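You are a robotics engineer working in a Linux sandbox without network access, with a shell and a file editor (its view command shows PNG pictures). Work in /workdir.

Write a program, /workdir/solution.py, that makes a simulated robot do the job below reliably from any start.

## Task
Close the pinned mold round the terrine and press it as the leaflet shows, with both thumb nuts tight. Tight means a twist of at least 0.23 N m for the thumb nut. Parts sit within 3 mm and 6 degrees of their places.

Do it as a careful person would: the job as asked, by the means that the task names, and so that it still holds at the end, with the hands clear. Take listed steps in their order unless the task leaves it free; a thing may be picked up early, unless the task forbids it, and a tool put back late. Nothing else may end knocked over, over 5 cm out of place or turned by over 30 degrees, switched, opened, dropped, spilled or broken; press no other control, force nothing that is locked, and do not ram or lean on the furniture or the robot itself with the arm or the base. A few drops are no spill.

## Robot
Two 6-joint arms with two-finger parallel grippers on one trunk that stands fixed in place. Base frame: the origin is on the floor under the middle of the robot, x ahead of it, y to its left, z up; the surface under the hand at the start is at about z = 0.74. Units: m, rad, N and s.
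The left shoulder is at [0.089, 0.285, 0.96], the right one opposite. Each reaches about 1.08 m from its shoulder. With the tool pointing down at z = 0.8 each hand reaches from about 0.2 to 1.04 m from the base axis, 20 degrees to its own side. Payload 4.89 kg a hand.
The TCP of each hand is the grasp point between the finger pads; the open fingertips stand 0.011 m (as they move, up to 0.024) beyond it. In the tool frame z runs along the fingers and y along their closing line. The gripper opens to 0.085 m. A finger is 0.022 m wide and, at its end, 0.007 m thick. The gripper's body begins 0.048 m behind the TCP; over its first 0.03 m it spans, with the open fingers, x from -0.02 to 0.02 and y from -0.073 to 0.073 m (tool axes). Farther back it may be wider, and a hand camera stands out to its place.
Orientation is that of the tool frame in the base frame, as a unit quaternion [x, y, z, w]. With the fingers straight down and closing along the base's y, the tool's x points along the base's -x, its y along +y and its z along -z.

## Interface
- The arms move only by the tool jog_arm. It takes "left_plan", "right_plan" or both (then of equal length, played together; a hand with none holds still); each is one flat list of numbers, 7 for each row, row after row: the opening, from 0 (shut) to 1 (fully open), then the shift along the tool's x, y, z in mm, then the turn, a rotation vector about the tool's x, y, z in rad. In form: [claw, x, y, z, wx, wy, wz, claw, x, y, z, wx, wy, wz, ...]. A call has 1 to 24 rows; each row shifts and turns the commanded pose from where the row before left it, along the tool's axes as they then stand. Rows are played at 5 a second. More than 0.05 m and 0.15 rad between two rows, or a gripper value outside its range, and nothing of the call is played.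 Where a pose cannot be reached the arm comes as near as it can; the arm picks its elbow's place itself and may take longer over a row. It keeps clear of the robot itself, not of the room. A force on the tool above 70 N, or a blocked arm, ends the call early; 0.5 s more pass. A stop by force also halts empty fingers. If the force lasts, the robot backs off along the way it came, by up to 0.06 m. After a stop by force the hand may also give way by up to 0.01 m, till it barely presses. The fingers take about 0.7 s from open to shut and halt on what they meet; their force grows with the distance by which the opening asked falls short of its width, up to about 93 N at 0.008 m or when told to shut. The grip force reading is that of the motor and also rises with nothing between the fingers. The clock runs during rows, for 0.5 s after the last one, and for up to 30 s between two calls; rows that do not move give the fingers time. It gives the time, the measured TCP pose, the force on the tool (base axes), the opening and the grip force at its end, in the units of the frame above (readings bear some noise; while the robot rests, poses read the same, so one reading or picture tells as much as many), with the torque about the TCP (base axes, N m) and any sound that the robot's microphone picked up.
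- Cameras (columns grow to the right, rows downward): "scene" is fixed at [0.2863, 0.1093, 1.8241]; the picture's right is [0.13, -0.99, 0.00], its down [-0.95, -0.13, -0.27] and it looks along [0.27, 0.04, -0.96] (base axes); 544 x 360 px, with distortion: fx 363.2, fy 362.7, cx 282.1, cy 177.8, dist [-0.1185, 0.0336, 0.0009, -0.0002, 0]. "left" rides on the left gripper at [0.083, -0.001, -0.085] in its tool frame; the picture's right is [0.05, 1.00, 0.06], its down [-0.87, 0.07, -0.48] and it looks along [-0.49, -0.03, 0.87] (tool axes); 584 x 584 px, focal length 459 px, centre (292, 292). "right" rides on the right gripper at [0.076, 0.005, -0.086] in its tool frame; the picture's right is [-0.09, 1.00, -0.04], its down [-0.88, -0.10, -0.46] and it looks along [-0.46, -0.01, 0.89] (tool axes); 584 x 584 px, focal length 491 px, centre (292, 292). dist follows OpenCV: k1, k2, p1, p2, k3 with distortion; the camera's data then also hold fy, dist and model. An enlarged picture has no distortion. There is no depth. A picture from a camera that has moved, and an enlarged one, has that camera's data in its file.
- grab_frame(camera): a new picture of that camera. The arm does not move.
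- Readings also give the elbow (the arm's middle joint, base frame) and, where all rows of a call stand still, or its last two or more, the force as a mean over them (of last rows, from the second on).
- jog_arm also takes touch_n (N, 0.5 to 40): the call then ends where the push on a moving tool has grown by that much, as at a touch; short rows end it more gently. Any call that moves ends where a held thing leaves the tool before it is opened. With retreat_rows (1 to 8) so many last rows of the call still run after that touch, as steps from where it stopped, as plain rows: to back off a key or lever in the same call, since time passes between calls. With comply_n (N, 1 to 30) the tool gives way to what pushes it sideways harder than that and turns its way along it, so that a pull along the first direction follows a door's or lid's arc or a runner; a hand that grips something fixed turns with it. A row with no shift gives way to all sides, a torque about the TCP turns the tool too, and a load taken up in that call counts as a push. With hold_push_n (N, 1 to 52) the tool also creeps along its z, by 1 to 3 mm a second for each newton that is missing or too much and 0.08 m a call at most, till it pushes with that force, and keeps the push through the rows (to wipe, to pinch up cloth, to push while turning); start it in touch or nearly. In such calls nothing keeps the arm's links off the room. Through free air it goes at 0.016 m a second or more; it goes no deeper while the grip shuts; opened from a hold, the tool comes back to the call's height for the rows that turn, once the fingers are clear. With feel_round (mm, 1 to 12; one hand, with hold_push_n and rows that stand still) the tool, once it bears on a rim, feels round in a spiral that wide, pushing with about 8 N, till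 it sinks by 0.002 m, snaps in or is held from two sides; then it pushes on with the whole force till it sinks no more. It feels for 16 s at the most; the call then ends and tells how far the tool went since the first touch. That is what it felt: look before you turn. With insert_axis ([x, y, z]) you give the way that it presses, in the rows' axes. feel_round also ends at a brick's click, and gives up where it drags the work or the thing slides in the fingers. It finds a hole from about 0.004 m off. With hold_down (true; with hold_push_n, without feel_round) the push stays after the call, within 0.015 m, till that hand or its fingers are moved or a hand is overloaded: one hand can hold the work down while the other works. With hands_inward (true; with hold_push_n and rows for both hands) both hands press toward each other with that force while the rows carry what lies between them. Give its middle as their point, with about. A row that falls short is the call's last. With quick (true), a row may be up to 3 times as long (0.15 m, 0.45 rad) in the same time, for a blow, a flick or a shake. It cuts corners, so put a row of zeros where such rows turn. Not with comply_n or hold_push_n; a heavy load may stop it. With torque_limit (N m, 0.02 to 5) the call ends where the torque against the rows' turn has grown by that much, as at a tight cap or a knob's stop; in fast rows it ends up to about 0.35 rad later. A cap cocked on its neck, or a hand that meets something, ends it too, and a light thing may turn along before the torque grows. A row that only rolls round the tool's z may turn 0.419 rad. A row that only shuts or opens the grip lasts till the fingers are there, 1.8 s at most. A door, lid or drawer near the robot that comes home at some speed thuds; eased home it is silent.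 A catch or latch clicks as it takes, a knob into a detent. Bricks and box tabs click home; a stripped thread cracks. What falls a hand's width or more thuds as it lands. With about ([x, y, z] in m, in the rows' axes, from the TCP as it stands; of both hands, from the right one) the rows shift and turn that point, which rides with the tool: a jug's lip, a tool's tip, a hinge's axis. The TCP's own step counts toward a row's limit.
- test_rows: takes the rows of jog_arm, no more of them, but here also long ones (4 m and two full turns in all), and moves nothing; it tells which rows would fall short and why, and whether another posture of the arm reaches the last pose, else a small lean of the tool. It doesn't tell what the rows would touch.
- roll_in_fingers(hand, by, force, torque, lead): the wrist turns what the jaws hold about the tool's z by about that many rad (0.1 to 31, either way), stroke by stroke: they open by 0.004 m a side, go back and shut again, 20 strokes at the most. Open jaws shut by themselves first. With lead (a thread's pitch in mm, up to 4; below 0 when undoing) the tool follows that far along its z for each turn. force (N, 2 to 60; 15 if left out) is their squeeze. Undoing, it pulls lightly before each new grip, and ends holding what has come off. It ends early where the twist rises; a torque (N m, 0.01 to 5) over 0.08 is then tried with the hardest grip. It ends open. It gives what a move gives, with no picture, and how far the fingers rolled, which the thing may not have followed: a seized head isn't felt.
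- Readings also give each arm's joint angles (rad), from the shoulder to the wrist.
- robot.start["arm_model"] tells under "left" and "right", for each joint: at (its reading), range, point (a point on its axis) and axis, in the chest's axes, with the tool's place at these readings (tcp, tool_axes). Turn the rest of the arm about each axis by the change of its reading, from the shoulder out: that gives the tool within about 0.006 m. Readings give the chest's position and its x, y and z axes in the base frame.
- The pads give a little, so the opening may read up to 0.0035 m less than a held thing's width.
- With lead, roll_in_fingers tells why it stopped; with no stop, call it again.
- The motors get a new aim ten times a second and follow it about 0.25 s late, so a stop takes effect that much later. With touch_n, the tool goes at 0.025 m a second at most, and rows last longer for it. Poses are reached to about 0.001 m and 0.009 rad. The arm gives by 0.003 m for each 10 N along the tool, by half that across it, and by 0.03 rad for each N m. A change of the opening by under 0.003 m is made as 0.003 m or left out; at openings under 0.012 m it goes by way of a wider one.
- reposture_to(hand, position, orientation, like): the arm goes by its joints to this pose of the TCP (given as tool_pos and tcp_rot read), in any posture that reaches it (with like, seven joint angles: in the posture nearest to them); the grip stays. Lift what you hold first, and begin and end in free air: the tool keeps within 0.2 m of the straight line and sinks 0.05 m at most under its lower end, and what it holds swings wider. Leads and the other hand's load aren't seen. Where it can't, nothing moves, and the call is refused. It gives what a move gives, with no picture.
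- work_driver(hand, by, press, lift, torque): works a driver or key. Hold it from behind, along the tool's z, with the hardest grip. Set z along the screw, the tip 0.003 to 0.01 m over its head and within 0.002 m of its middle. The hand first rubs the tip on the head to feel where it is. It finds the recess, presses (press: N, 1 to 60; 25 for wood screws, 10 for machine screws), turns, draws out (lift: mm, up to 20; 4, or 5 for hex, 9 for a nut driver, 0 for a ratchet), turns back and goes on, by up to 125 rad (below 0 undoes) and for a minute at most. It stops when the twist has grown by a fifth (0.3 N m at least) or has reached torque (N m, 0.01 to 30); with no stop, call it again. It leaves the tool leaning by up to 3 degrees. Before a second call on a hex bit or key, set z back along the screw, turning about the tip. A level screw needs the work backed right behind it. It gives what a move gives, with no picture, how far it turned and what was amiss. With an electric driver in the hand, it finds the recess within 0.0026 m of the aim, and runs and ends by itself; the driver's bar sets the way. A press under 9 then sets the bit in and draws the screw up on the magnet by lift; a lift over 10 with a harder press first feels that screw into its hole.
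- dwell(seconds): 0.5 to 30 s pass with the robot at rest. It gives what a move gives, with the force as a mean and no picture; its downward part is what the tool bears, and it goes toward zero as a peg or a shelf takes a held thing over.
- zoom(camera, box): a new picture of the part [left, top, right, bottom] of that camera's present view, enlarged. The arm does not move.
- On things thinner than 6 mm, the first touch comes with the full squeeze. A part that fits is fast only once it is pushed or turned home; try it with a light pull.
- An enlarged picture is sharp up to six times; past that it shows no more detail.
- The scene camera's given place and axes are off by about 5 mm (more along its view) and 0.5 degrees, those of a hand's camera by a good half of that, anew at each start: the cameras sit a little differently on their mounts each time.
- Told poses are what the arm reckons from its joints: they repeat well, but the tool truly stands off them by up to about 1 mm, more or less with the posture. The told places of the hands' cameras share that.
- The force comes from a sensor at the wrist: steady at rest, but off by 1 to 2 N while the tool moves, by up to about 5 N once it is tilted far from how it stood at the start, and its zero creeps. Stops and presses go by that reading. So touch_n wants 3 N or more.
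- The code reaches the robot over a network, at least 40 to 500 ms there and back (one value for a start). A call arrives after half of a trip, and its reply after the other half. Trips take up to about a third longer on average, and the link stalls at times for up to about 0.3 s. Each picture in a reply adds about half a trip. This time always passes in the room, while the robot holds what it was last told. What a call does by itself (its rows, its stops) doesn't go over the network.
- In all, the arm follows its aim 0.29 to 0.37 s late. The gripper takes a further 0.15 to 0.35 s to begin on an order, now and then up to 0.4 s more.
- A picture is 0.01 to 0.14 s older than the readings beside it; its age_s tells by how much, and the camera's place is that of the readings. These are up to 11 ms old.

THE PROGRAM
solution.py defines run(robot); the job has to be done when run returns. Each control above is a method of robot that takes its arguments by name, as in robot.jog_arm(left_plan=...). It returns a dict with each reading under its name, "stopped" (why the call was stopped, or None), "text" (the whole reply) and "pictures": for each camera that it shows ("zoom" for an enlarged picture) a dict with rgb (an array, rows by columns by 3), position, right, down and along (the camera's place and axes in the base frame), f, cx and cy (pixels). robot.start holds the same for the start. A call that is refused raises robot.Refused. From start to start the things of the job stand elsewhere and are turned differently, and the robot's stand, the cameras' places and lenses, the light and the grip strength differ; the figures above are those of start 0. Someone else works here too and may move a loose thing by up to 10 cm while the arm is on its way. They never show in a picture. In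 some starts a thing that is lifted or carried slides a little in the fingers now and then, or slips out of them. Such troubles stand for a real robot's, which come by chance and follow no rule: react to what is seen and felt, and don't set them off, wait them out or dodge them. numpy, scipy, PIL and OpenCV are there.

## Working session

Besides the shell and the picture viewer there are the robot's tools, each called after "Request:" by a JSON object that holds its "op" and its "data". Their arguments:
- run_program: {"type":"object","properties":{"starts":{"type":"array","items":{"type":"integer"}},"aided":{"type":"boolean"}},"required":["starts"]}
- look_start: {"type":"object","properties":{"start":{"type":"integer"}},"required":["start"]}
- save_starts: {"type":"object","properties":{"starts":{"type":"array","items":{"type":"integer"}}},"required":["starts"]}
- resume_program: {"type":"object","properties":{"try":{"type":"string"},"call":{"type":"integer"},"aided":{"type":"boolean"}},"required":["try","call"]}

Start 0 reads:
t: 0.0
left_tool_pos: [0.6138, 0.4008, 1.079]
left_tcp_rot: [-0.001, 1.0, -0.001, -0.001]
left_wrist_force: [0.0, 0.0, 0.0]
left_moment: [0.0, 0.0, 0.0]
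left_opening: 0.0852
left_grip_force: 0.2
left_joint angles: [-0.209, 0.12, 0.0, 1.606, 1.724, 1.569, -0.209]
left_elbow: [0.111, 0.4241, 1.382]
right_tool_pos: [0.5548, -0.0775, 1.0615]
right_tcp_rot: [-0.001, 1.0, 0.0, -0.001]
right_wrist_force: [0.0, 0.0, 0.0]
right_moment: [0.0, 0.0, 0.0]
right_opening: 0.0852
right_grip_force: 0.1
right_joint angles: [0.38, 0.241, 0.0, 1.508, 1.747, 1.571, 0.379]
right_elbow: [0.1508, -0.3758, 1.3731]
chest position: [0.0002, 0.0, 0.96]
chest axes: [[1.0, 0.0, 0.0], [0.0, 1.0, 0.0], [0.0, 0.0, 1.0]]
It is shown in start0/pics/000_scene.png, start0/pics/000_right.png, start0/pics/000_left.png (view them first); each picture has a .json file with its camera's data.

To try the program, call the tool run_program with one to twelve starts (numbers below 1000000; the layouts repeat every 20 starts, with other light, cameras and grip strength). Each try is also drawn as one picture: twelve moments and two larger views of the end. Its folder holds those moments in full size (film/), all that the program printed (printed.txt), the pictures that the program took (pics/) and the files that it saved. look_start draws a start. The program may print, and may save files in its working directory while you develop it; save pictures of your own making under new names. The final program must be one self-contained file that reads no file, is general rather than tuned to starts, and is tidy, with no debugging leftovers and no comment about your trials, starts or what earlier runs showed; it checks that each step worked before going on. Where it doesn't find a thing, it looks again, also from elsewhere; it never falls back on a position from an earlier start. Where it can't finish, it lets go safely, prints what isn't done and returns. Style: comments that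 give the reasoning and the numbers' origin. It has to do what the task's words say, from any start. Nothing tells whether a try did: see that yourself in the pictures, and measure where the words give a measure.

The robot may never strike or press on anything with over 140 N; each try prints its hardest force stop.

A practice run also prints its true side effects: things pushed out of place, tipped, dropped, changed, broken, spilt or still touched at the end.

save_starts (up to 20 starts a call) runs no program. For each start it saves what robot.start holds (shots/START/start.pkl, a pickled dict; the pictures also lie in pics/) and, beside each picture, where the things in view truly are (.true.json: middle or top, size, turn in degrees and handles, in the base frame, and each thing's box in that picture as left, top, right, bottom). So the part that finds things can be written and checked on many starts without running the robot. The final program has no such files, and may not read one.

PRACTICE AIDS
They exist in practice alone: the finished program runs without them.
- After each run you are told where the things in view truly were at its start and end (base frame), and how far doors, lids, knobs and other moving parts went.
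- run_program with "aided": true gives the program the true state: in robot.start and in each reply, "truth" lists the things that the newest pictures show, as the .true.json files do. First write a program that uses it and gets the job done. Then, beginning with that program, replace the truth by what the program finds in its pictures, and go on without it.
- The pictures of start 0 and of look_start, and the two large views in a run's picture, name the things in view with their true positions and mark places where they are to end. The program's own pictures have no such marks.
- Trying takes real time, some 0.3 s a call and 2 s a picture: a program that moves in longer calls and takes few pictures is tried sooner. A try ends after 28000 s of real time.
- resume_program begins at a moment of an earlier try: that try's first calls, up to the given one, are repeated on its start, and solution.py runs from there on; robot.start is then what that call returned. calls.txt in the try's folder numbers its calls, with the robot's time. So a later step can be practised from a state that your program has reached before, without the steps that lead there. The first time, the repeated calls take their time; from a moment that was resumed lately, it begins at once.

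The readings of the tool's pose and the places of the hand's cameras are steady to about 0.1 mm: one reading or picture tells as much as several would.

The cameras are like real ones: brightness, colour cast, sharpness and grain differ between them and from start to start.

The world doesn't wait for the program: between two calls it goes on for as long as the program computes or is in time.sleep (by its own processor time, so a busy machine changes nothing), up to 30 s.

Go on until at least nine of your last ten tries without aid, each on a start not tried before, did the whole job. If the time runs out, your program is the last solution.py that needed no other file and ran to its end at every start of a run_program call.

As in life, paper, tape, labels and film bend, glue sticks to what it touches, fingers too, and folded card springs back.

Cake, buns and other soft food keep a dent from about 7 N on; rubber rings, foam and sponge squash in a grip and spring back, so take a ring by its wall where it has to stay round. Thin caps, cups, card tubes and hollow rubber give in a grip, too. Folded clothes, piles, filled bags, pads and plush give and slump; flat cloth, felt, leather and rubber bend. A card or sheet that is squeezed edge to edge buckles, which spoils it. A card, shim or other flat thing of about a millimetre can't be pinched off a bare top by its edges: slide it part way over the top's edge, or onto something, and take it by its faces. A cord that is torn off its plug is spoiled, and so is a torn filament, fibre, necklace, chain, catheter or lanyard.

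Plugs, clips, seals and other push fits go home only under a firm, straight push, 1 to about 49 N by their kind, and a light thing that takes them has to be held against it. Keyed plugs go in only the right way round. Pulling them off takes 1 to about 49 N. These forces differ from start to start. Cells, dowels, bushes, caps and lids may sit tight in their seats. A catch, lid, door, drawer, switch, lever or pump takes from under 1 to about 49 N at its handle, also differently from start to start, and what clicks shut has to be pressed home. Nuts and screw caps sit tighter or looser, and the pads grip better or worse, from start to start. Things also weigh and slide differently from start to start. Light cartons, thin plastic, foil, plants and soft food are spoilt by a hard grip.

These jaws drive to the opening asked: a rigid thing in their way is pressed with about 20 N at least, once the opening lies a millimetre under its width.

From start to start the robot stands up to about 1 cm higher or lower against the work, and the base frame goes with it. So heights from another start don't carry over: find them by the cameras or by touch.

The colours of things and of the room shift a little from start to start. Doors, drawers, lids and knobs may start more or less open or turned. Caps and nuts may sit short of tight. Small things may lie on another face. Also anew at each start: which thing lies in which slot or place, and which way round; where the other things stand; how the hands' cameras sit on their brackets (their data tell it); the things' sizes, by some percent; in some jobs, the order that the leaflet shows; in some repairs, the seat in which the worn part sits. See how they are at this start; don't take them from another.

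```bash
cd /workdir && ls -laR . | head -50 && cat start0/pics/*.json
```

```text
.:
total 16
drwxr-xr-x  4 agent agent 4096 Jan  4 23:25 .
drwxr-xr-x 22 root  root  4096 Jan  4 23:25 ..
drwxr-xr-x  2 agent agent 4096 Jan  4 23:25 pics
drwxr-xr-x  3 agent agent 4096 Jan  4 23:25 start0

./pics:
total 8
drwxr-xr-x 2 agent agent 4096 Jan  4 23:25 .
drwxr-xr-x 4 agent agent 4096 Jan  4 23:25 ..

./start0:
total 12
drwxr-xr-x 3 agent agent 4096 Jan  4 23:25 .
drwxr-xr-x 4 agent agent 4096 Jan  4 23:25 ..
drwxr-xr-x 2 agent agent 4096 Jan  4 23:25 pics

./start0/pics:
total 1288
drwxr-xr-x 2 agent agent   4096 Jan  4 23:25 .
drwxr-xr-x 3 agent agent   4096 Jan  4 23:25 ..
-rw-r--r-- 1 agent agent    200 Jan  1  1970 000_left.json
-rw-r--r-- 1 agent agent 466602 Jan  1  1970 000_left.png
-rw-r--r-- 1 agent agent    197 Jan  1  1970 000_right.json
-rw-r--r-- 1 agent agent 529533 Jan  1  1970 000_right.png
-rw-r--r-- 1 agent agent    276 Jan  1  1970 000_scene.json
-rw-r--r-- 1 agent agent 297381 Jan  1  1970 000_scene.png
{"position": [0.5319, 0.3996, 1.1645], "right": [-0.0541, 0.9966, -0.0626], "down": [0.8729, 0.0775, 0.4815], "along": [0.4847, -0.0285, -0.8742], "f": 459.4, "cx": 292.0, "cy": 292.0, "age_s": 0.023}{"position": [0.478, -0.074, 1.1486], "right": [0.0865, 0.9954, 0.0403], "down": [0.8837, -0.0954, 0.4581], "along": [0.4599, -0.0039, -0.888], "f": 490.7, "cx": 292.0, "cy": 292.0, "age_s": 0.032}{"position": [0.2863, 0.1093, 1.8241], "right": [0.1313, -0.9913, 0.0], "down": [-0.9547, -0.1264, -0.2693], "along": [0.267, 0.0353, -0.9631], "f": 363.2, "cx": 282.1, "cy": 177.8, "fy": 362.7, "dist": [-0.1185, 0.0336, 0.0009, -0.0002, 0], "model": "radial", "age_s": 0.043}
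```

View /workdir/start0/pics/000_scene.png

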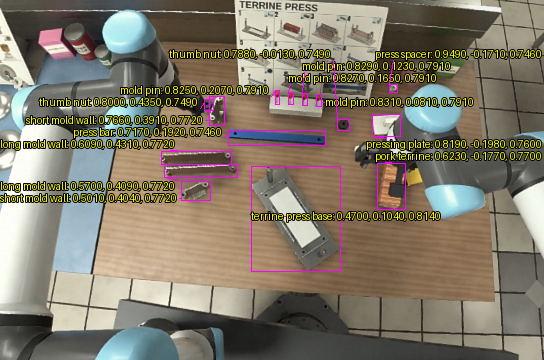

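View /workdir/start0/pics/000_right.png

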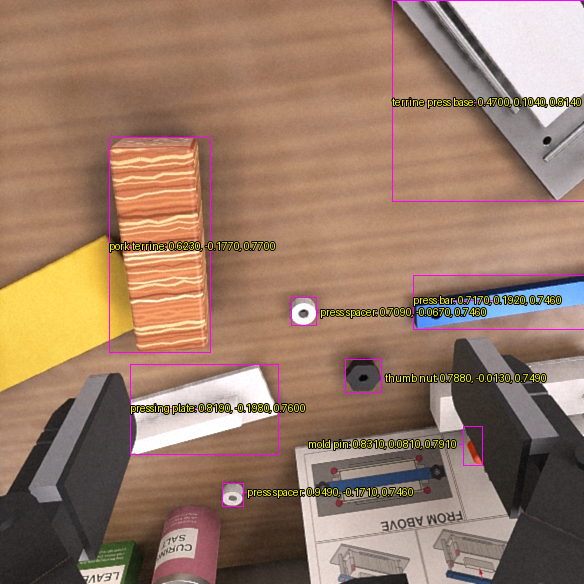

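View /workdir/start0/pics/000_left.png

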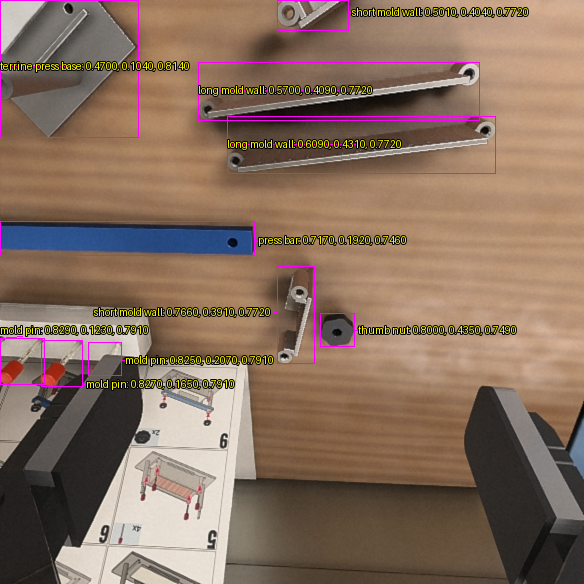

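Request:
{"op": "save_starts", "data": {"starts": [0,1,2,3,4,5,6,7,8,9,10,11,12,13,14,15,16,17,18,19]}}

```text
shots/0: start.pkl, pics/000_scene.true.json, pics/000_right.true.json, pics/000_left.true.json
shots/1: start.pkl, pics/000_scene.true.json, pics/000_right.true.json, pics/000_left.true.json
shots/2: start.pkl, pics/000_scene.true.json, pics/000_right.true.json, pics/000_left.true.json
shots/3: start.pkl, pics/000_scene.true.json, pics/000_right.true.json, pics/000_left.true.json
shots/4: start.pkl, pics/000_scene.true.json, pics/000_right.true.json, pics/000_left.true.json
shots/5: start.pkl, pics/000_scene.true.json, pics/000_right.true.json, pics/000_left.true.json
shots/6: start.pkl, pics/000_scene.true.json, pics/000_right.true.json, pics/000_left.true.json
shots/7: start.pkl, pics/000_scene.true.json, pics/000_right.true.json, pics/000_left.true.json
shots/8: start.pkl, pics/000_scene.true.json, pics/000_right.true.json, pics/000_left.true.json
shots/9: start.pkl, pics/000_scene.true.json, pics/000_right.true.json, pics/000_left.true.json
shots/10: start.pkl, pics/000_scene.true.json, pics/000_right.true.json, pics/000_left.true.json
shots/11: start.pkl, pics/000_scene.true.json, pics/000_right.true.json, pics/000_left.true.json
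shots/12: start.pkl, pics/000_scene.true.json, pics/000_right.true.json, pics/000_left.true.json
shots/13: start.pkl, pics/000_scene.true.json, pics/000_right.true.json, pics/000_left.true.json
shots/14: start.pkl, pics/000_scene.true.json, pics/000_right.true.json, pics/000_left.true.json
shots/15: start.pkl, pics/000_scene.true.json, pics/000_right.true.json, pics/000_left.true.json
shots/16: start.pkl, pics/000_scene.true.json, pics/000_right.true.json, pics/000_left.true.json
shots/17: start.pkl, pics/000_scene.true.json, pics/000_right.true.json, pics/000_left.true.json
shots/18: start.pkl, pics/000_scene.true.json, pics/000_right.true.json, pics/000_left.true.json
shots/19: start.pkl, pics/000_scene.true.json, pics/000_right.true.json, pics/000_left.true.json
```

```bash
cd /workdir && cat > solution.py <<'EOF'
import numpy as np
def run(robot):
    s = robot.start
    print(s.keys())
    print(s.get("text"))
    print(s.get("truth"))
    for box in ([230,0,400,110],[230,0,320,60],[310,0,400,60],[230,45,320,105],[310,45,400,105],[240,160,360,280],[150,130,250,210],[220,80,360,160]):
        r = robot.zoom(camera="scene", box=box)
        print(r.keys(), r["text"])
        print({k:(v if k!='rgb' else v.shape) for k,v in r["pictures"]["zoom"].items()})
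EOF
nproc; free -g; python3 -V; python3 -c "import cv2, scipy, numpy; print(cv2.__version__, scipy.__version__, numpy.__version__)"; pip list 2>/dev/null
```

```text
2
               total        used        free      shared  buff/cache   available
Mem:               3           0           3           0           0           3
Swap:              0           0           0
Python 3.13.15
4.12.0 1.16.1 2.3.5
```

Request:
{"op": "run_program", "data": {"starts": [0], "aided": true}}

```text
start 0: the program ran to its end; ended at 1 s after 8 calls; force stops 0; side effects: none; picture: runs/002_start0/film.png
truly, at the start (base frame, m): terrine press base middle [0.47, 0.104, 0.814], turned -139.0 degrees; pork terrine middle [0.623, -0.177, 0.77], turned 174.0 degrees; long mold wall middle [0.57, 0.409, 0.772], turned -79.0 degrees; long mold wall middle [0.609, 0.431, 0.772], turned -79.0 degrees; short mold wall middle [0.766, 0.391, 0.772], turned -98.0 degrees; short mold wall middle [0.501, 0.404, 0.772], turned -146.0 degrees; mold pin middle [0.825, 0.207, 0.791], turned -88.0 degrees; mold pin middle [0.827, 0.165, 0.791], turned -88.0 degrees; mold pin middle [0.829, 0.123, 0.791], turned -88.0 degrees; mold pin middle [0.831, 0.081, 0.791], turned -88.0 degrees; pressing plate middle [0.819, -0.198, 0.76], turned -78.0 degrees; press bar middle [0.717, 0.192, 0.746], turned -87.0 degrees; press spacer middle [0.709, -0.067, 0.746], turned 130.0 degrees; press spacer middle [0.949, -0.171, 0.746], turned -94.0 degrees; thumb nut middle [0.788, -0.013, 0.749], turned -125.0 degrees; thumb nut middle [0.8, 0.435, 0.749], turned -102.0 degrees
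truly, at the end (base frame, m): terrine press base middle [0.47, 0.104, 0.814], turned -139.0 degrees; pork terrine middle [0.623, -0.177, 0.77], turned 174.0 degrees; long mold wall middle [0.57, 0.409, 0.772], turned -79.0 degrees; long mold wall middle [0.609, 0.431, 0.772], turned -79.0 degrees; short mold wall middle [0.766, 0.391, 0.772], turned -98.0 degrees; short mold wall middle [0.501, 0.404, 0.772], turned -146.0 degrees; mold pin middle [0.825, 0.207, 0.791], turned -88.0 degrees; mold pin middle [0.827, 0.165, 0.791], turned -88.0 degrees; mold pin middle [0.829, 0.123, 0.791], turned -88.0 degrees; mold pin middle [0.831, 0.081, 0.791], turned -88.0 degrees; pressing plate middle [0.819, -0.198, 0.76], turned -78.0 degrees; press bar middle [0.717, 0.192, 0.746], turned -87.0 degrees; press spacer middle [0.709, -0.067, 0.746], turned 130.0 degrees; press spacer middle [0.949, -0.171, 0.746], turned -94.0 degrees; thumb nut middle [0.788, -0.013, 0.749], turned -125.0 degrees; thumb nut middle [0.8, 0.435, 0.749], turned -102.0 degrees
 2024.8, 'cx': 312.9, 'cy': 1024.8, 'age_s': 0.029, 'rgb': (358, 544, 3)}
dict_keys(['stopped', 'text', '5.42 times; it has an f, cx and cy of its own', 'truth', 'pictures']) 5.42 times; it has an f, cx and cy of its own
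{'position': array([0.2863, 0.1093, 1.8241]), 'right': array([ 0.1313, -0.9913,  0.    ]), 'down': array([-0.9547, -0.1264, -0.2693]), 'along': array([ 0.267 ,  0.0353, -0.9631]), 'f': 1969.0, 'cx': -137.9, 'cy': 1006.9, 'age_s': 0.053, 'rgb': (358, 544, 3)}
dict_keys(['stopped', 'text', '5.75 times; it has an f, cx and cy of its own', 'truth', 'pictures']) 5.75 times; it has an f, cx and cy of its own
{'position': array([0.2863, 0.1093, 1.8241]), 'right': array([ 0.1313, -0.9913,  0.    ]), 'down': array([-0.9547, -0.1264, -0.2693]), 'along': array([ 0.267 ,  0.0353, -0.9631]), 'f': 2090.0, 'cx': 313.6, 'cy': 780.2, 'age_s': 0.033, 'rgb': (358, 544, 3)}
dict_keys(['stopped', 'text', '5.63 times; it has an f, cx and cy of its own', 'truth', 'pictures']) 5.63 times; it has an f, cx and cy of its own
{'position': array([0.2863, 0.1093, 1.8241]), 'right': array([ 0.1313, -0.9913,  0.    ]), 'down': array([-0.9547, -0.1264, -0.2693]), 'along': array([ 0.267 ,  0.0353, -0.9631]), 'f': 2045.1, 'cx': -148.9, 'cy': 771.1, 'age_s': 0.046, 'rgb': (358, 544, 3)}
dict_keys(['stopped', 'text', '2.94 times; it has an f, cx and cy of its own', 'truth', 'pictures']) 2.94 times; it has an f, cx and cy of its own
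{'position': array([0.2863, 0.1093, 1.8241]), 'right': array([ 0.1313, -0.9913,  0.    ]), 'down': array([-0.9547, -0.1264, -0.2693]), 'along': array([ 0.267 ,  0.0353, -0.9631]), 'f': 1069.3, 'cx': 218.1, 'cy': 52.8, 'age_s': 0.026, 'rgb': (358, 544, 3)}
dict_keys(['stopped', 'text', '4.40 times; it has an f, cx and cy of its own', 'truth', 'pictures']) 4.40 times; it has an f, cx and cy of its own
{'position': array([0.2863, 0.1093, 1.8241]), 'right': array([ 0.1313, -0.9913,  0.    ]), 'down': array([-0.9547, -0.1264, -0.2693]), 'along': array([ 0.267 ,  0.0353, -0.9631]), 'f': 1596.7, 'cx': 638.1, 'cy': 214.4, 'age_s': 0.049, 'rgb': (358, 544, 3)}
dict_keys(['stopped', 'text', '3.83 times; it has an f, cx and cy of its own', 'truth', 'pictures']) 3.83 times; it has an f, cx and cy of its own
{'position': array([0.2863, 0.1093, 1.8241]), 'right': array([ 0.1313, -0.9913,  0.    ]), 'down': array([-0.9547, -0.1264, -0.2693]), 'along': array([ 0.267 ,  0.0353, -0.9631]), 'f': 1391.6, 'cx': 240.9, 'cy': 403.7, 'age_s': 0.052, 'rgb': (358, 544, 3)}
```

```bash
cd /workdir && ls -R runs | head -60; head -c 9000 runs/002_start0/printed.txt; echo; cat shots/0/pics/000_scene.true.json
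```

```text
runs:
002_start0

runs/002_start0:
calls.txt
film
film.png
pics
printed.txt
solution.py

runs/002_start0/film:
00_0s.png
01_0s.png
02_0s.png
03_0s.png
04_0s.png
05_0s.png
06_1s.png
07_1s.png
08_1s.png
09_1s.png
10_1s.png
11_1s.png

runs/002_start0/pics:
000_left.json
000_left.png
000_right.json
000_right.png
000_scene.json
000_scene.png
001_zoom.json
001_zoom.png
002_zoom.json
002_zoom.png
003_zoom.json
003_zoom.png
004_zoom.json
004_zoom.png
005_zoom.json
005_zoom.png
006_zoom.json
006_zoom.png
007_zoom.json
007_zoom.png
008_zoom.json
008_zoom.png
dict_keys(['stopped', 'text', 't', 'left_tool_pos', 'left_tcp_rot', 'left_wrist_force', 'left_moment', 'left_opening', 'left_grip_force', 'left_joint angles', 'left_elbow', 'right_tool_pos', 'right_tcp_rot', 'right_wrist_force', 'right_moment', 'right_opening', 'right_grip_force', 'right_joint angles', 'right_elbow', 'chest position', 'chest axes', 'truth', 'pictures', 'arm_model'])
t: 0.0
left_tool_pos: [0.6138, 0.4008, 1.079]
left_tcp_rot: [-0.001, 1.0, -0.001, -0.001]
left_wrist_force: [0.0, 0.0, 0.0]
left_moment: [0.0, 0.0, 0.0]
left_opening: 0.0852
left_grip_force: 0.2
left_joint angles: [-0.209, 0.12, 0.0, 1.606, 1.724, 1.569, -0.209]
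left_elbow: [0.111, 0.4241, 1.382]
right_tool_pos: [0.5548, -0.0775, 1.0615]
right_tcp_rot: [-0.001, 1.0, 0.0, -0.001]
right_wrist_force: [0.0, 0.0, 0.0]
right_moment: [0.0, 0.0, 0.0]
right_opening: 0.0852
right_grip_force: 0.1
right_joint angles: [0.38, 0.241, 0.0, 1.508, 1.747, 1.571, 0.379]
right_elbow: [0.1508, -0.3758, 1.3731]
chest position: [0.0002, 0.0, 0.96]
chest axes: [[1.0, 0.0, 0.0], [0.0, 1.0, 0.0], [0.0, 0.0, 1.0]]
[{'name': 'terrine press base', 'centre': [0.47, 0.104, 0.814], 'size': [0.304, 0.115, 0.149], 'yaw': -139.0, 'tilt': 0, 'foot_top_z': [0.74, 0.889]}, {'name': 'pork terrine', 'centre': [0.623, -0.177, 0.77], 'size': [0.173, 0.061, 0.05], 'yaw': 174.0, 'tilt': 4, 'foot_top_z': [0.74, 0.8]}, {'name': 'long mold wall', 'centre': [0.57, 0.409, 0.772], 'size': [0.217, 0.015, 0.065], 'yaw': -79.0, 'tilt': 0, 'foot_top_z': [0.74, 0.805]}, {'name': 'long mold wall', 'centre': [0.609, 0.431, 0.772], 'size': [0.217, 0.015, 0.065], 'yaw': -79.0, 'tilt': 0, 'foot_top_z': [0.74, 0.805]}, {'name': 'short mold wall', 'centre': [0.766, 0.391, 0.772], 'size': [0.019, 0.086, 0.065], 'yaw': -98.0, 'tilt': 0, 'foot_top_z': [0.74, 0.805]}, {'name': 'short mold wall', 'centre': [0.501, 0.404, 0.772], 'size': [0.019, 0.086, 0.065], 'yaw': -146.0, 'tilt': 0, 'foot_top_z': [0.74, 0.805]}, {'name': 'mold pin', 'centre': [0.825, 0.207, 0.791], 'size': [0.015, 0.015, 0.09], 'yaw': -88.0, 'tilt': 2, 'foot_top_z': [0.746, 0.837]}, {'name': 'mold pin', 'centre': [0.827, 0.165, 0.791], 'size': [0.015, 0.015, 0.09], 'yaw': -88.0, 'tilt': 2, 'foot_top_z': [0.746, 0.837]}, {'name': 'mold pin', 'centre': [0.829, 0.123, 0.791], 'size': [0.015, 0.015, 0.09], 'yaw': -88.0, 'tilt': 2, 'foot_top_z': [0.746, 0.837]}, {'name': 'mold pin', 'centre': [0.831, 0.081, 0.791], 'size': [0.015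, 0.015, 0.09], 'yaw': -88.0, 'tilt': 2, 'foot_top_z': [0.746, 0.837]}, {'name': 'pressing plate', 'centre': [0.819, -0.198, 0.76], 'size': [0.176, 0.065, 0.04], 'yaw': -78.0, 'tilt': 0, 'foot_top_z': [0.74, 0.78]}, {'name': 'press bar', 'centre': [0.717, 0.192, 0.746], 'size': [0.304, 0.025, 0.013], 'yaw': -87.0, 'tilt': 0, 'foot_top_z': [0.74, 0.752]}, {'name': 'press spacer', 'centre': [0.709, -0.067, 0.746], 'size': [0.023, 0.023, 0.013], 'yaw': 130.0, 'tilt': 0, 'foot_top_z': [0.74, 0.752]}, {'name': 'press spacer', 'centre': [0.949, -0.171, 0.746], 'size': [0.023, 0.023, 0.013], 'yaw': -94.0, 'tilt': 0, 'foot_top_z': [0.74, 0.752]}, {'name': 'thumb nut', 'centre': [0.788, -0.013, 0.749], 'size': [0.034, 0.034, 0.018], 'yaw': -125.0, 'tilt': 0, 'foot_top_z': [0.74, 0.758]}, {'name': 'thumb nut', 'centre': [0.8, 0.435, 0.749], 'size': [0.034, 0.034, 0.018], 'yaw': -102.0, 'tilt': 0, 'foot_top_z': [0.74, 0.758]}]
dict_keys(['stopped', 'text', '3.05 times; it has an f, cx and cy of its own', 'truth', 'pictures']) 3.05 times; it has an f, cx and cy of its own
{'position': array([0.2863, 0.1093, 1.8241]), 'right': array([ 0.1313, -0.9913,  0.    ]), 'down': array([-0.9547, -0.1264, -0.2693]), 'along': array([ 0.267 ,  0.0353, -0.9631]), 'f': 1108.3, 'cx': 166.5, 'cy': 566.7, 'age_s': 0.026, 'rgb': (358, 544, 3)}
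dict_keys(['stopped', 'text', '5.57 times; it has an f, cx and cy of its own', 'truth', 'pictures']) 5.57 times; it has an f, cx and cy of its own
{'position': array([0.2863, 0.1093, 1.8241]), 'right': array([ 0.1313, -0.9913,  0.    ]), 'down': array([-0.9547, -0.1264, -0.2693]), 'along': array([ 0.267 ,  0.0353, -0.9631]), 'f': 2024.8, 'cx': 312.9, 'cy': 1024.8, 'age_s': 0.029, 'rgb': (358, 544, 3)}
dict_keys(['stopped', 'text', '5.42 times; it has an f, cx and cy of its own', 'truth', 'pictures']) 5.42 times; it has an f, cx and cy of its own
{'position': array([0.2863, 0.1093, 1.8241]), 'right': array([ 0.1313, -0.9913,  0.    ]), 'down': array([-0.9547, -0.1264, -0.2693]), 'along': array([ 0.267 ,  0.0353, -0.9631]), 'f': 1969.0, 'cx': -137.9, 'cy': 1006.9, 'age_s': 0.053, 'rgb': (358, 544, 3)}
dict_keys(['stopped', 'text', '5.75 times; it has an f, cx and cy of its own', 'truth', 'pictures']) 5.75 times; it has an f, cx and cy of its own
{'position': array([0.2863, 0.1093, 1.8241]), 'right': array([ 0.1313, -0.9913,  0.    ]), 'down': array([-0.9547, -0.1264, -0.2693]), 'along': array([ 0.267 ,  0.0353, -0.9631]), 'f': 2090.0, 'cx': 313.6, 'cy': 780.2, 'age_s': 0.033, 'rgb': (358, 544, 3)}
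dict_keys(['stopped', 'text', '5.63 times; it has an f, cx and cy of its own', 'truth', 'pictures']) 5.63 times; it has an f, cx and cy of its own
{'position': array([0.2863, 0.1093, 1.8241]), 'right': array([ 0.1313, -0.9913,  0.    ]), 'down': array([-0.9547, -0.1264, -0.2693]), 'along': array([ 0.267 ,  0.0353, -0.9631]), 'f': 2045.1, 'cx': -148.9, 'cy': 771.1, 'age_s': 0.046, 'rgb': (358, 544, 3)}
dict_keys(['stopped', 'text', '2.94 times; it has an f, cx and cy of its own', 'truth', 'pictures']) 2.94 times; it has an f, cx and cy of its own
{'position': array([0.2863, 0.1093, 1.8241]), 'right': array([ 0.1313, -0.9913,  0.    ]), 'down': array([-0.9547, -0.1264, -0.2693]), 'along': array([ 0.267 ,  0.0353, -0.9631]), 'f': 1069.3, 'cx': 218.1, 'cy': 52.8, 'age_s': 0.026, 'rgb': (358, 544, 3)}
dict_keys(['stopped', 'text', '4.40 times; it has an f, cx and cy of its own', 'truth', 'pictures']) 4.40 times; it has an f, cx and cy of its own
{'position': array([0.2863, 0.1093, 1.8241]), 'right': array([ 0.1313, -0.9913,  0.    ]), 'down': array([-0.9547, -0.1264, -0.2693]), 'along': array([ 0.267 ,  0.0353, -0.9631]), 'f': 1596.7, 'cx': 638.1, 'cy': 214.4, 'age_s': 0.049, 'rgb': (358, 544, 3)}
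dict_keys(['stopped', 'text', '3.83 times; it has an f, cx and cy of its own', 'truth', 'pictures']) 3.83 times; it has an f, cx and cy of its own
{'position': array([0.2863, 0.1093, 1.8241]), 'right': array([ 0.1313, -0.9913,  0.    ]), 'down': array([-0.9547, -0.1264, -0.2693]), 'along': array([ 0.267 ,  0.0353, -0.9631]), 'f': 1391.6, 'cx': 240.9, 'cy': 403.7, 'age_s': 0.052, 'rgb': (358, 544, 3)}

{"time_s": 0.0, "things": [{"name": "terrine press base", "centre": [0.47, 0.104, 0.814], "size": [0.304, 0.115, 0.149], "yaw": -139.0, "tilt": 0, "foot_top_z": [0.74, 0.889], "box": [251, 166, 340, 271]}, {"name": "pork terrine", "centre": [0.623, -0.177, 0.77], "size": [0.173, 0.061, 0.05], "yaw": 174.0, "tilt": 4, "foot_top_z": [0.74, 0.8], "box": [377, 163, 405, 209]}, {"name": "long mold wall", "centre": [0.57, 0.409, 0.772], "size": [0.217, 0.015, 0.065], "yaw": -79.0, "tilt": 0, "foot_top_z": [0.74, 0.805], "box": [164, 164, 237, 177]}, {"name": "long mold wall", "centre": [0.609, 0.431, 0.772], "size": [0.217, 0.015, 0.065], "yaw": -79.0, "tilt": 0, "foot_top_z": [0.74, 0.805], "box": [161, 151, 231, 164]}, {"name": "short mold wall", "centre": [0.766, 0.391, 0.772], "size": [0.019, 0.086, 0.065], "yaw": -98.0, "tilt": 0, "foot_top_z": [0.74, 0.805], "box": [209, 96, 224, 125]}, {"name": "short mold wall", "centre": [0.501, 0.404, 0.772], "size": [0.019, 0.086, 0.065], "yaw": -146.0, "tilt": 0, "foot_top_z": [0.74, 0.805], "box": [181, 181, 210, 200]}, {"name": "mold pin", "centre": [0.825, 0.207, 0.791], "size": [0.015, 0.015, 0.09], "yaw": -88.0, "tilt": 2, "foot_top_z": [0.746, 0.837], "box": [275, 90, 279, 104]}, {"name": "mold pin", "centre": [0.827, 0.165, 0.791], "size": [0.015, 0.015, 0.09], "yaw": -88.0, "tilt": 2, "foot_top_z": [0.746, 0.837], "box": [288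, 92, 293, 104]}, {"name": "mold pin", "centre": [0.829, 0.123, 0.791], "size": [0.015, 0.015, 0.09], "yaw": -88.0, "tilt": 2, "foot_top_z": [0.746, 0.837], "box": [302, 93, 307, 105]}, {"name": "mold pin", "centre": [0.831, 0.081, 0.791], "size": [0.015, 0.015, 0.09], "yaw": -88.0, "tilt": 2, "foot_top_z": [0.746, 0.837], "box": [316, 94, 321, 106]}, {"name": "pressing plate", "centre": [0.819, -0.198, 0.76], "size": [0.176, 0.065, 0.04], "yaw": -78.0, "tilt": 0, "foot_top_z": [0.74, 0.78], "box": [372, 114, 400, 136]}, {"name": "press bar", "centre": [0.717, 0.192, 0.746], "size": [0.304, 0.025, 0.013], "yaw": -87.0, "tilt": 0, "foot_top_z": [0.74, 0.752], "box": [228, 130, 325, 145]}, {"name": "press spacer", "centre": [0.709, -0.067, 0.746], "size": [0.023, 0.023, 0.013], "yaw": 130.0, "tilt": 0, "foot_top_z": [0.74, 0.752]}, {"name": "press spacer", "centre": [0.949, -0.171, 0.746], "size": [0.023, 0.023, 0.013], "yaw": -94.0, "tilt": 0, "foot_top_z": [0.74, 0.752], "box": [389, 84, 397, 92]}, {"name": "thumb nut", "centre": [0.788, -0.013, 0.749], "size": [0.034, 0.034, 0.018], "yaw": -125.0, "tilt": 0, "foot_top_z": [0.74, 0.758], "box": [337, 119, 349, 130]}, {"name": "thumb nut", "centre": [0.8, 0.435, 0.749], "size": [0.034, 0.034, 0.018], "yaw": -102.0, "tilt": 0, "foot_top_z": [0.74, 0.758], "box": [204, 99, 213, 110]}]}
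```

```bash
cd /workdir && mkdir -p tools v && cat > tools/mont.py <<'EOF'
import sys, cv2, numpy as np
def mont(files, out, cols=2, scale=1.0):
    ims=[cv2.imread(f) if isinstance(f,str) else f for f in files]
    h=max(i.shape[0] for i in ims); w=max(i.shape[1] for i in ims)
    rows=(len(ims)+cols-1)//cols
    M=np.zeros((rows*h,cols*w,3),np.uint8)
    for k,i in enumerate(ims):
        M[(k//cols)*h:(k//cols)*h+i.shape[0],(k%cols)*w:(k%cols)*w+i.shape[1]]=i
    if scale!=1: M=cv2.resize(M,None,fx=scale,fy=scale,interpolation=cv2.INTER_CUBIC if scale>1 else cv2.INTER_AREA)
    cv2.imwrite(out,M)
if __name__=="__main__":
    mont(sys.argv[4:],sys.argv[1],int(sys.argv[2]),float(sys.argv[3]))
EOF
P=runs/002_start0/pics; python3 tools/mont.py v/a.png 2 1.4 $P/002_zoom.png $P/003_zoom.png $P/004_zoom.png $P/005_zoom.png; python3 tools/mont.py v/b.png 2 1.4 $P/001_zoom.png $P/006_zoom.png $P/007_zoom.png $P/008_zoom.png
python3 - <<'EOF'
import pickle
s=pickle.load(open('/workdir/shots/0/start.pkl','rb'))
print(s['arm_model'])
print({k:(type(v)) for k,v in s.items()})
print({k:v for k,v in s['pictures']['scene'].items() if k!='rgb'})
EOF
```

```text
{'left': {'at': [-0.21031, 0.1199, 0.0, 1.60605, 1.72439, 1.56975, -0.20874], 'range': [[-2.96706, 2.96706], [-1.65806, 1.95477], [0.0, 0.0], [0.03491, 2.86234], [-1.15192, 4.76475], [-2.96706, 2.96706], [-3.05433, 3.05433]], 'point': [[0.06, 0.42, 0.0], [0.0888, 0.285, 0.0], [0.0888, 0.285, 0.0], [0.1112, 0.4238, 0.4219], [0.49, 0.5046, 0.3614], [0.5165, 0.3804, 0.3614], [0.6141, 0.4011, 0.2612]], 'axis': [[0.0, 0.0, -1.0], [-0.2087, 0.978, 0.0], [0.0, 0.0, 0.0], [-0.2087, 0.978, 0.0], [0.2087, -0.978, 0.0], [0.978, 0.2087, -0.0016], [0.0013, 0.0014, 1.0]], 'slides': [False, False, False, False, False, False, False], 'tcp':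 [0.6139, 0.4009, 0.1192], 'tool_axes': [[-1.0, -0.0015, 0.0013], [-0.0015, 1.0, -0.0014], [-0.0013, -0.0014, -1.0]]}, 'right': {'at': [0.38083, 0.24016, 0.0, 1.50814, 1.74707, 1.5701, 0.37839], 'range': [[-2.96706, 2.96706], [-1.65806, 1.95477], [0.0, 0.0], [0.03491, 2.86234], [-1.15192, 4.76475], [-2.96706, 2.96706], [-3.05433, 3.05433]], 'point': [[0.06, -0.42, 0.0], [0.0087, -0.2919, 0.0], [0.0087, -0.2919, 0.0], [0.1513, -0.3759, 0.4128], [0.5095, -0.2325, 0.3436], [0.4622, -0.1146, 0.3436], [0.5549, -0.0774, 0.2435]], 'axis': [[0.0, 0.0, 1.0], [-0.3717, 0.9284, 0.0], [0.0, 0.0, 0.0], [-0.3717, 0.9284, 0.0], [0.3717, -0.9284, 0.0], [-0.9284, -0.3717, 0.0012], [-0.0014, 0.0003, -1.0]], 'slides': [False, False, False, False, False, False, False], 'tcp': [0.5548, -0.0774, 0.1014], 'tool_axes': [[-1.0, -0.0024, 0.0014], [-0.0023, 1.0, 0.0003], [-0.0014, 0.0003, -1.0]]}}
{'stopped': <class 'NoneType'>, 'text': <class 'str'>, 't': <class 'float'>, 'left_tool_pos': <class 'list'>, 'left_tcp_rot': <class 'list'>, 'left_wrist_force': <class 'list'>, 'left_moment': <class 'list'>, 'left_opening': <class 'float'>, 'left_grip_force': <class 'float'>, 'left_joint angles': <class 'list'>, 'left_elbow': <class 'list'>, 'right_tool_pos': <class 'list'>, 'right_tcp_rot': <class 'list'>, 'right_wrist_force': <class 'list'>, 'right_moment': <class 'list'>, 'right_opening': <class 'float'>, 'right_grip_force': <class 'float'>, 'right_joint angles': <class 'list'>, 'right_elbow': <class 'list'>, 'chest position': <class 'list'>, 'chest axes': <class 'list'>, 'pictures': <class 'dict'>, 'arm_model': <class 'dict'>}
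{'position': array([0.2863, 0.1093, 1.8241]), 'right': array([ 0.1313, -0.9913,  0.    ]), 'down': array([-0.9547, -0.1264, -0.2693]), 'along': array([ 0.267 ,  0.0353, -0.9631]), 'f': 363.2, 'cx': 282.1, 'cy': 177.8, 'fy': 362.7, 'dist': array([-0.1185,  0.0336,  0.0009, -0.0002,  0.    ]), 'model': 'radial', 'age_s': 0.043}
```

View /workdir/v/a.png

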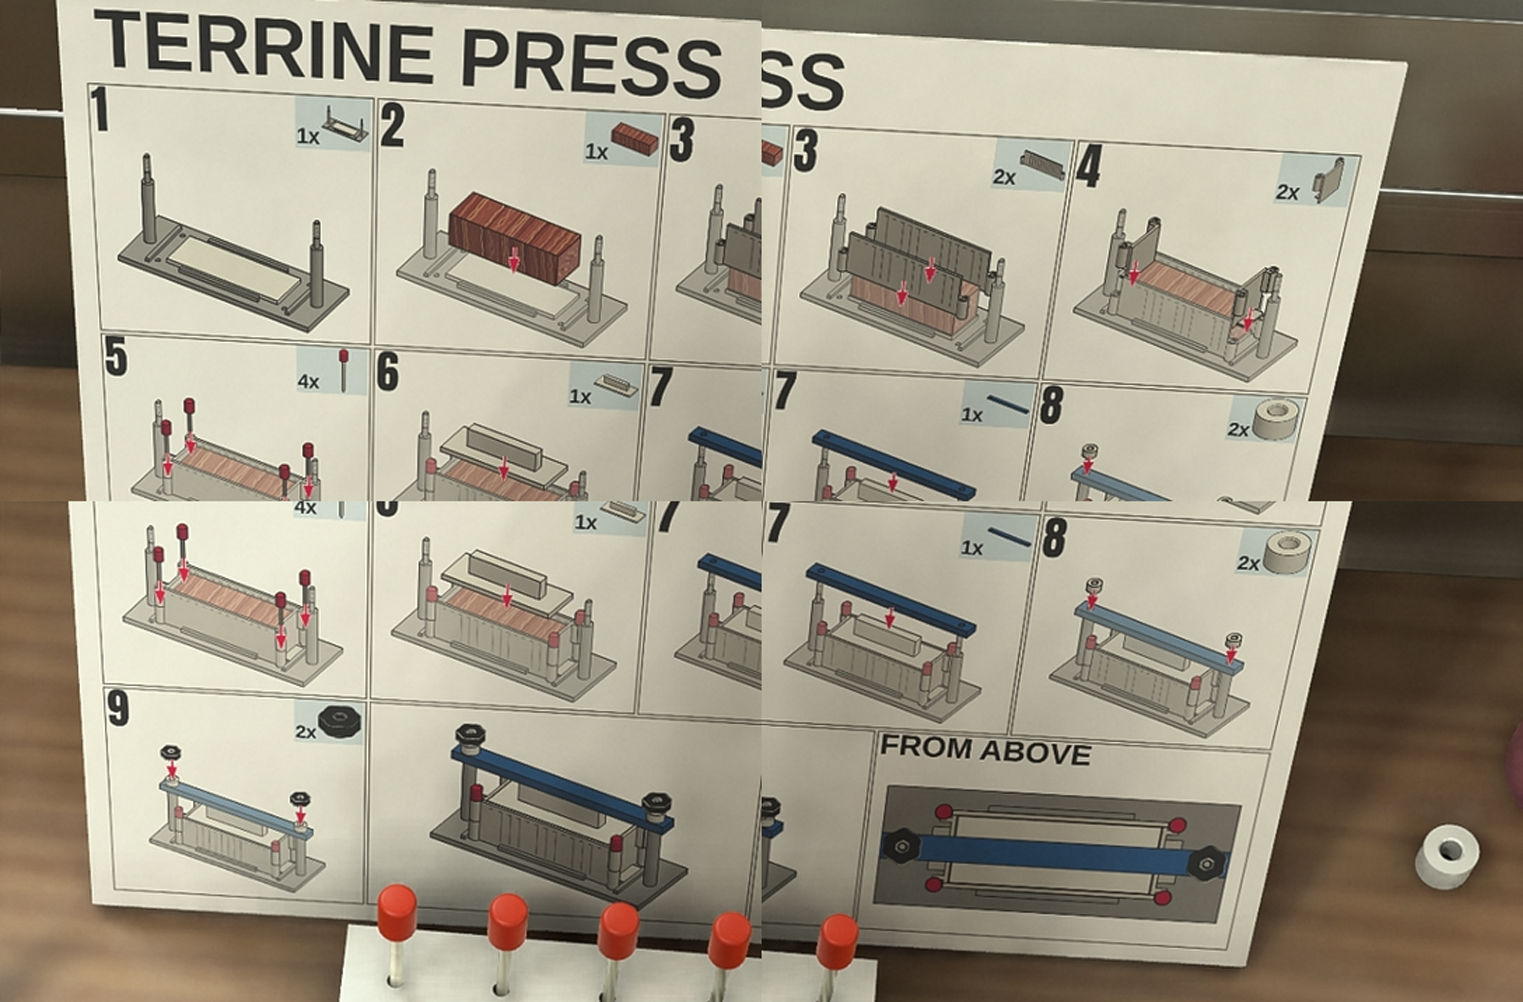

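View /workdir/v/b.png

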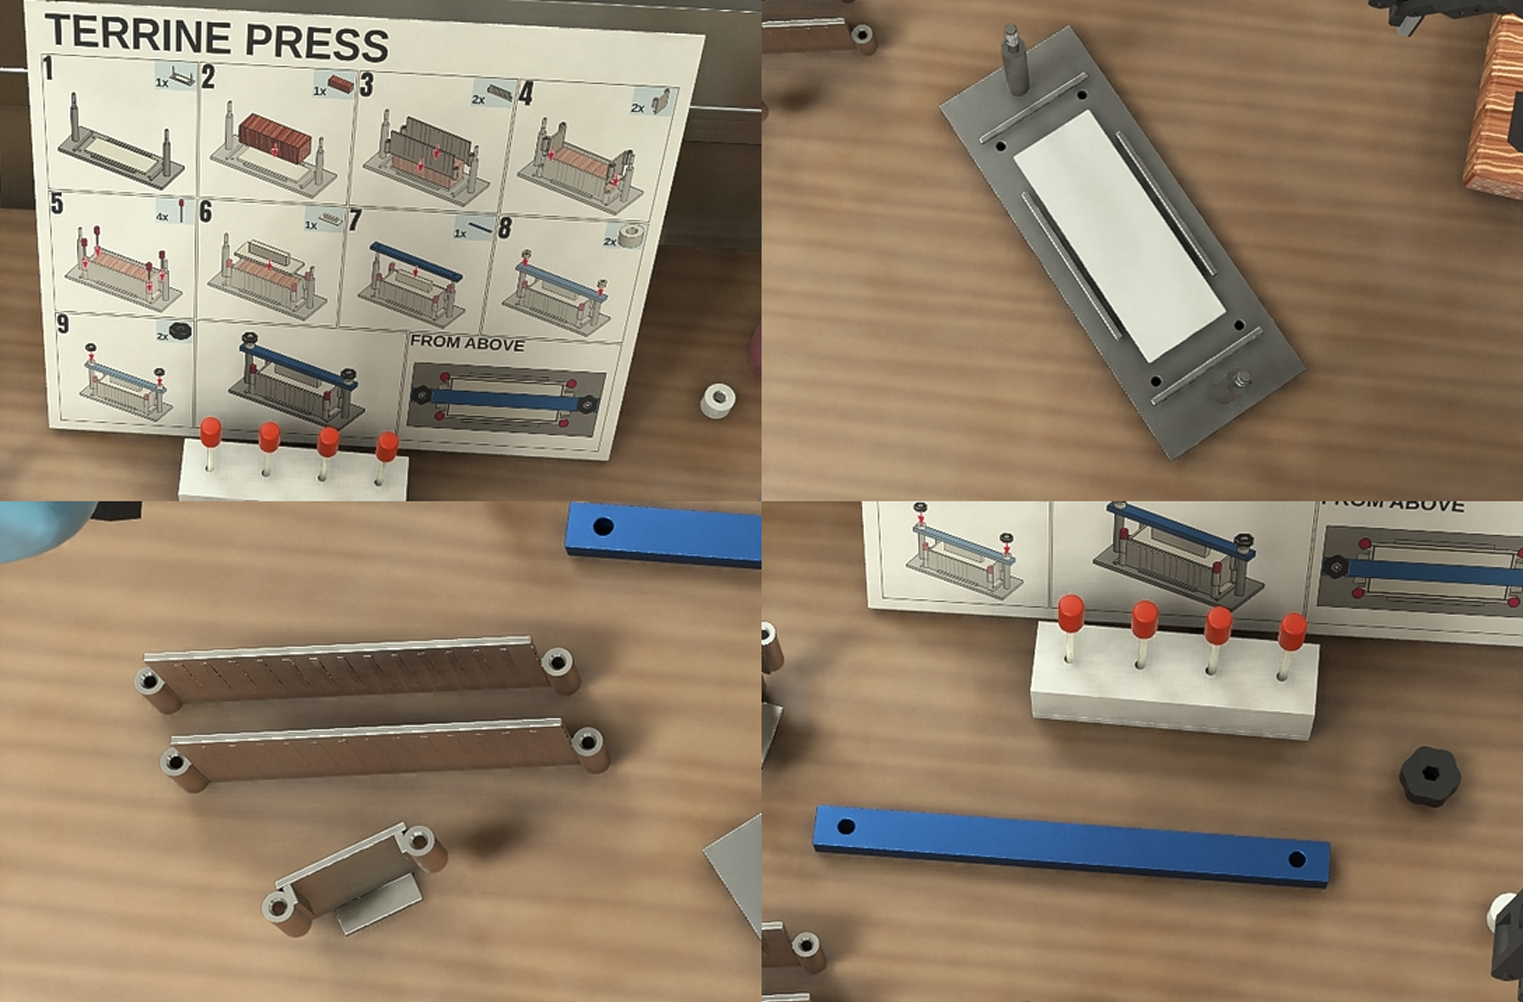

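```bash
cd /workdir && ls shots/1/pics; python3 - <<'EOF'
import pickle, sys, cv2
sys.path.insert(0,'tools')
from mont import mont
ims=[pickle.load(open(f'shots/{i}/start.pkl','rb'))['pictures']['scene']['rgb'][...,::-1].copy() for i in range(20)]
print([i.shape for i in ims])
mont(ims[:9],'v/a.png',3,1.15)
mont(ims[9:18],'v/b.png',3,1.15)
EOF
```

```text
000_left.json
000_left.png
000_left.true.json
000_right.json
000_right.png
000_right.true.json
000_scene.json
000_scene.png
000_scene.true.json
[(360, 544, 3), (360, 544, 3), (360, 544, 3), (360, 544, 3), (360, 544, 3), (360, 544, 3), (360, 544, 3), (360, 544, 3), (360, 544, 3), (360, 544, 3), (360, 544, 3), (360, 544, 3), (360, 544, 3), (360, 544, 3), (360, 544, 3), (360, 544, 3), (360, 544, 3), (360, 544, 3), (360, 544, 3), (360, 544, 3)]
```

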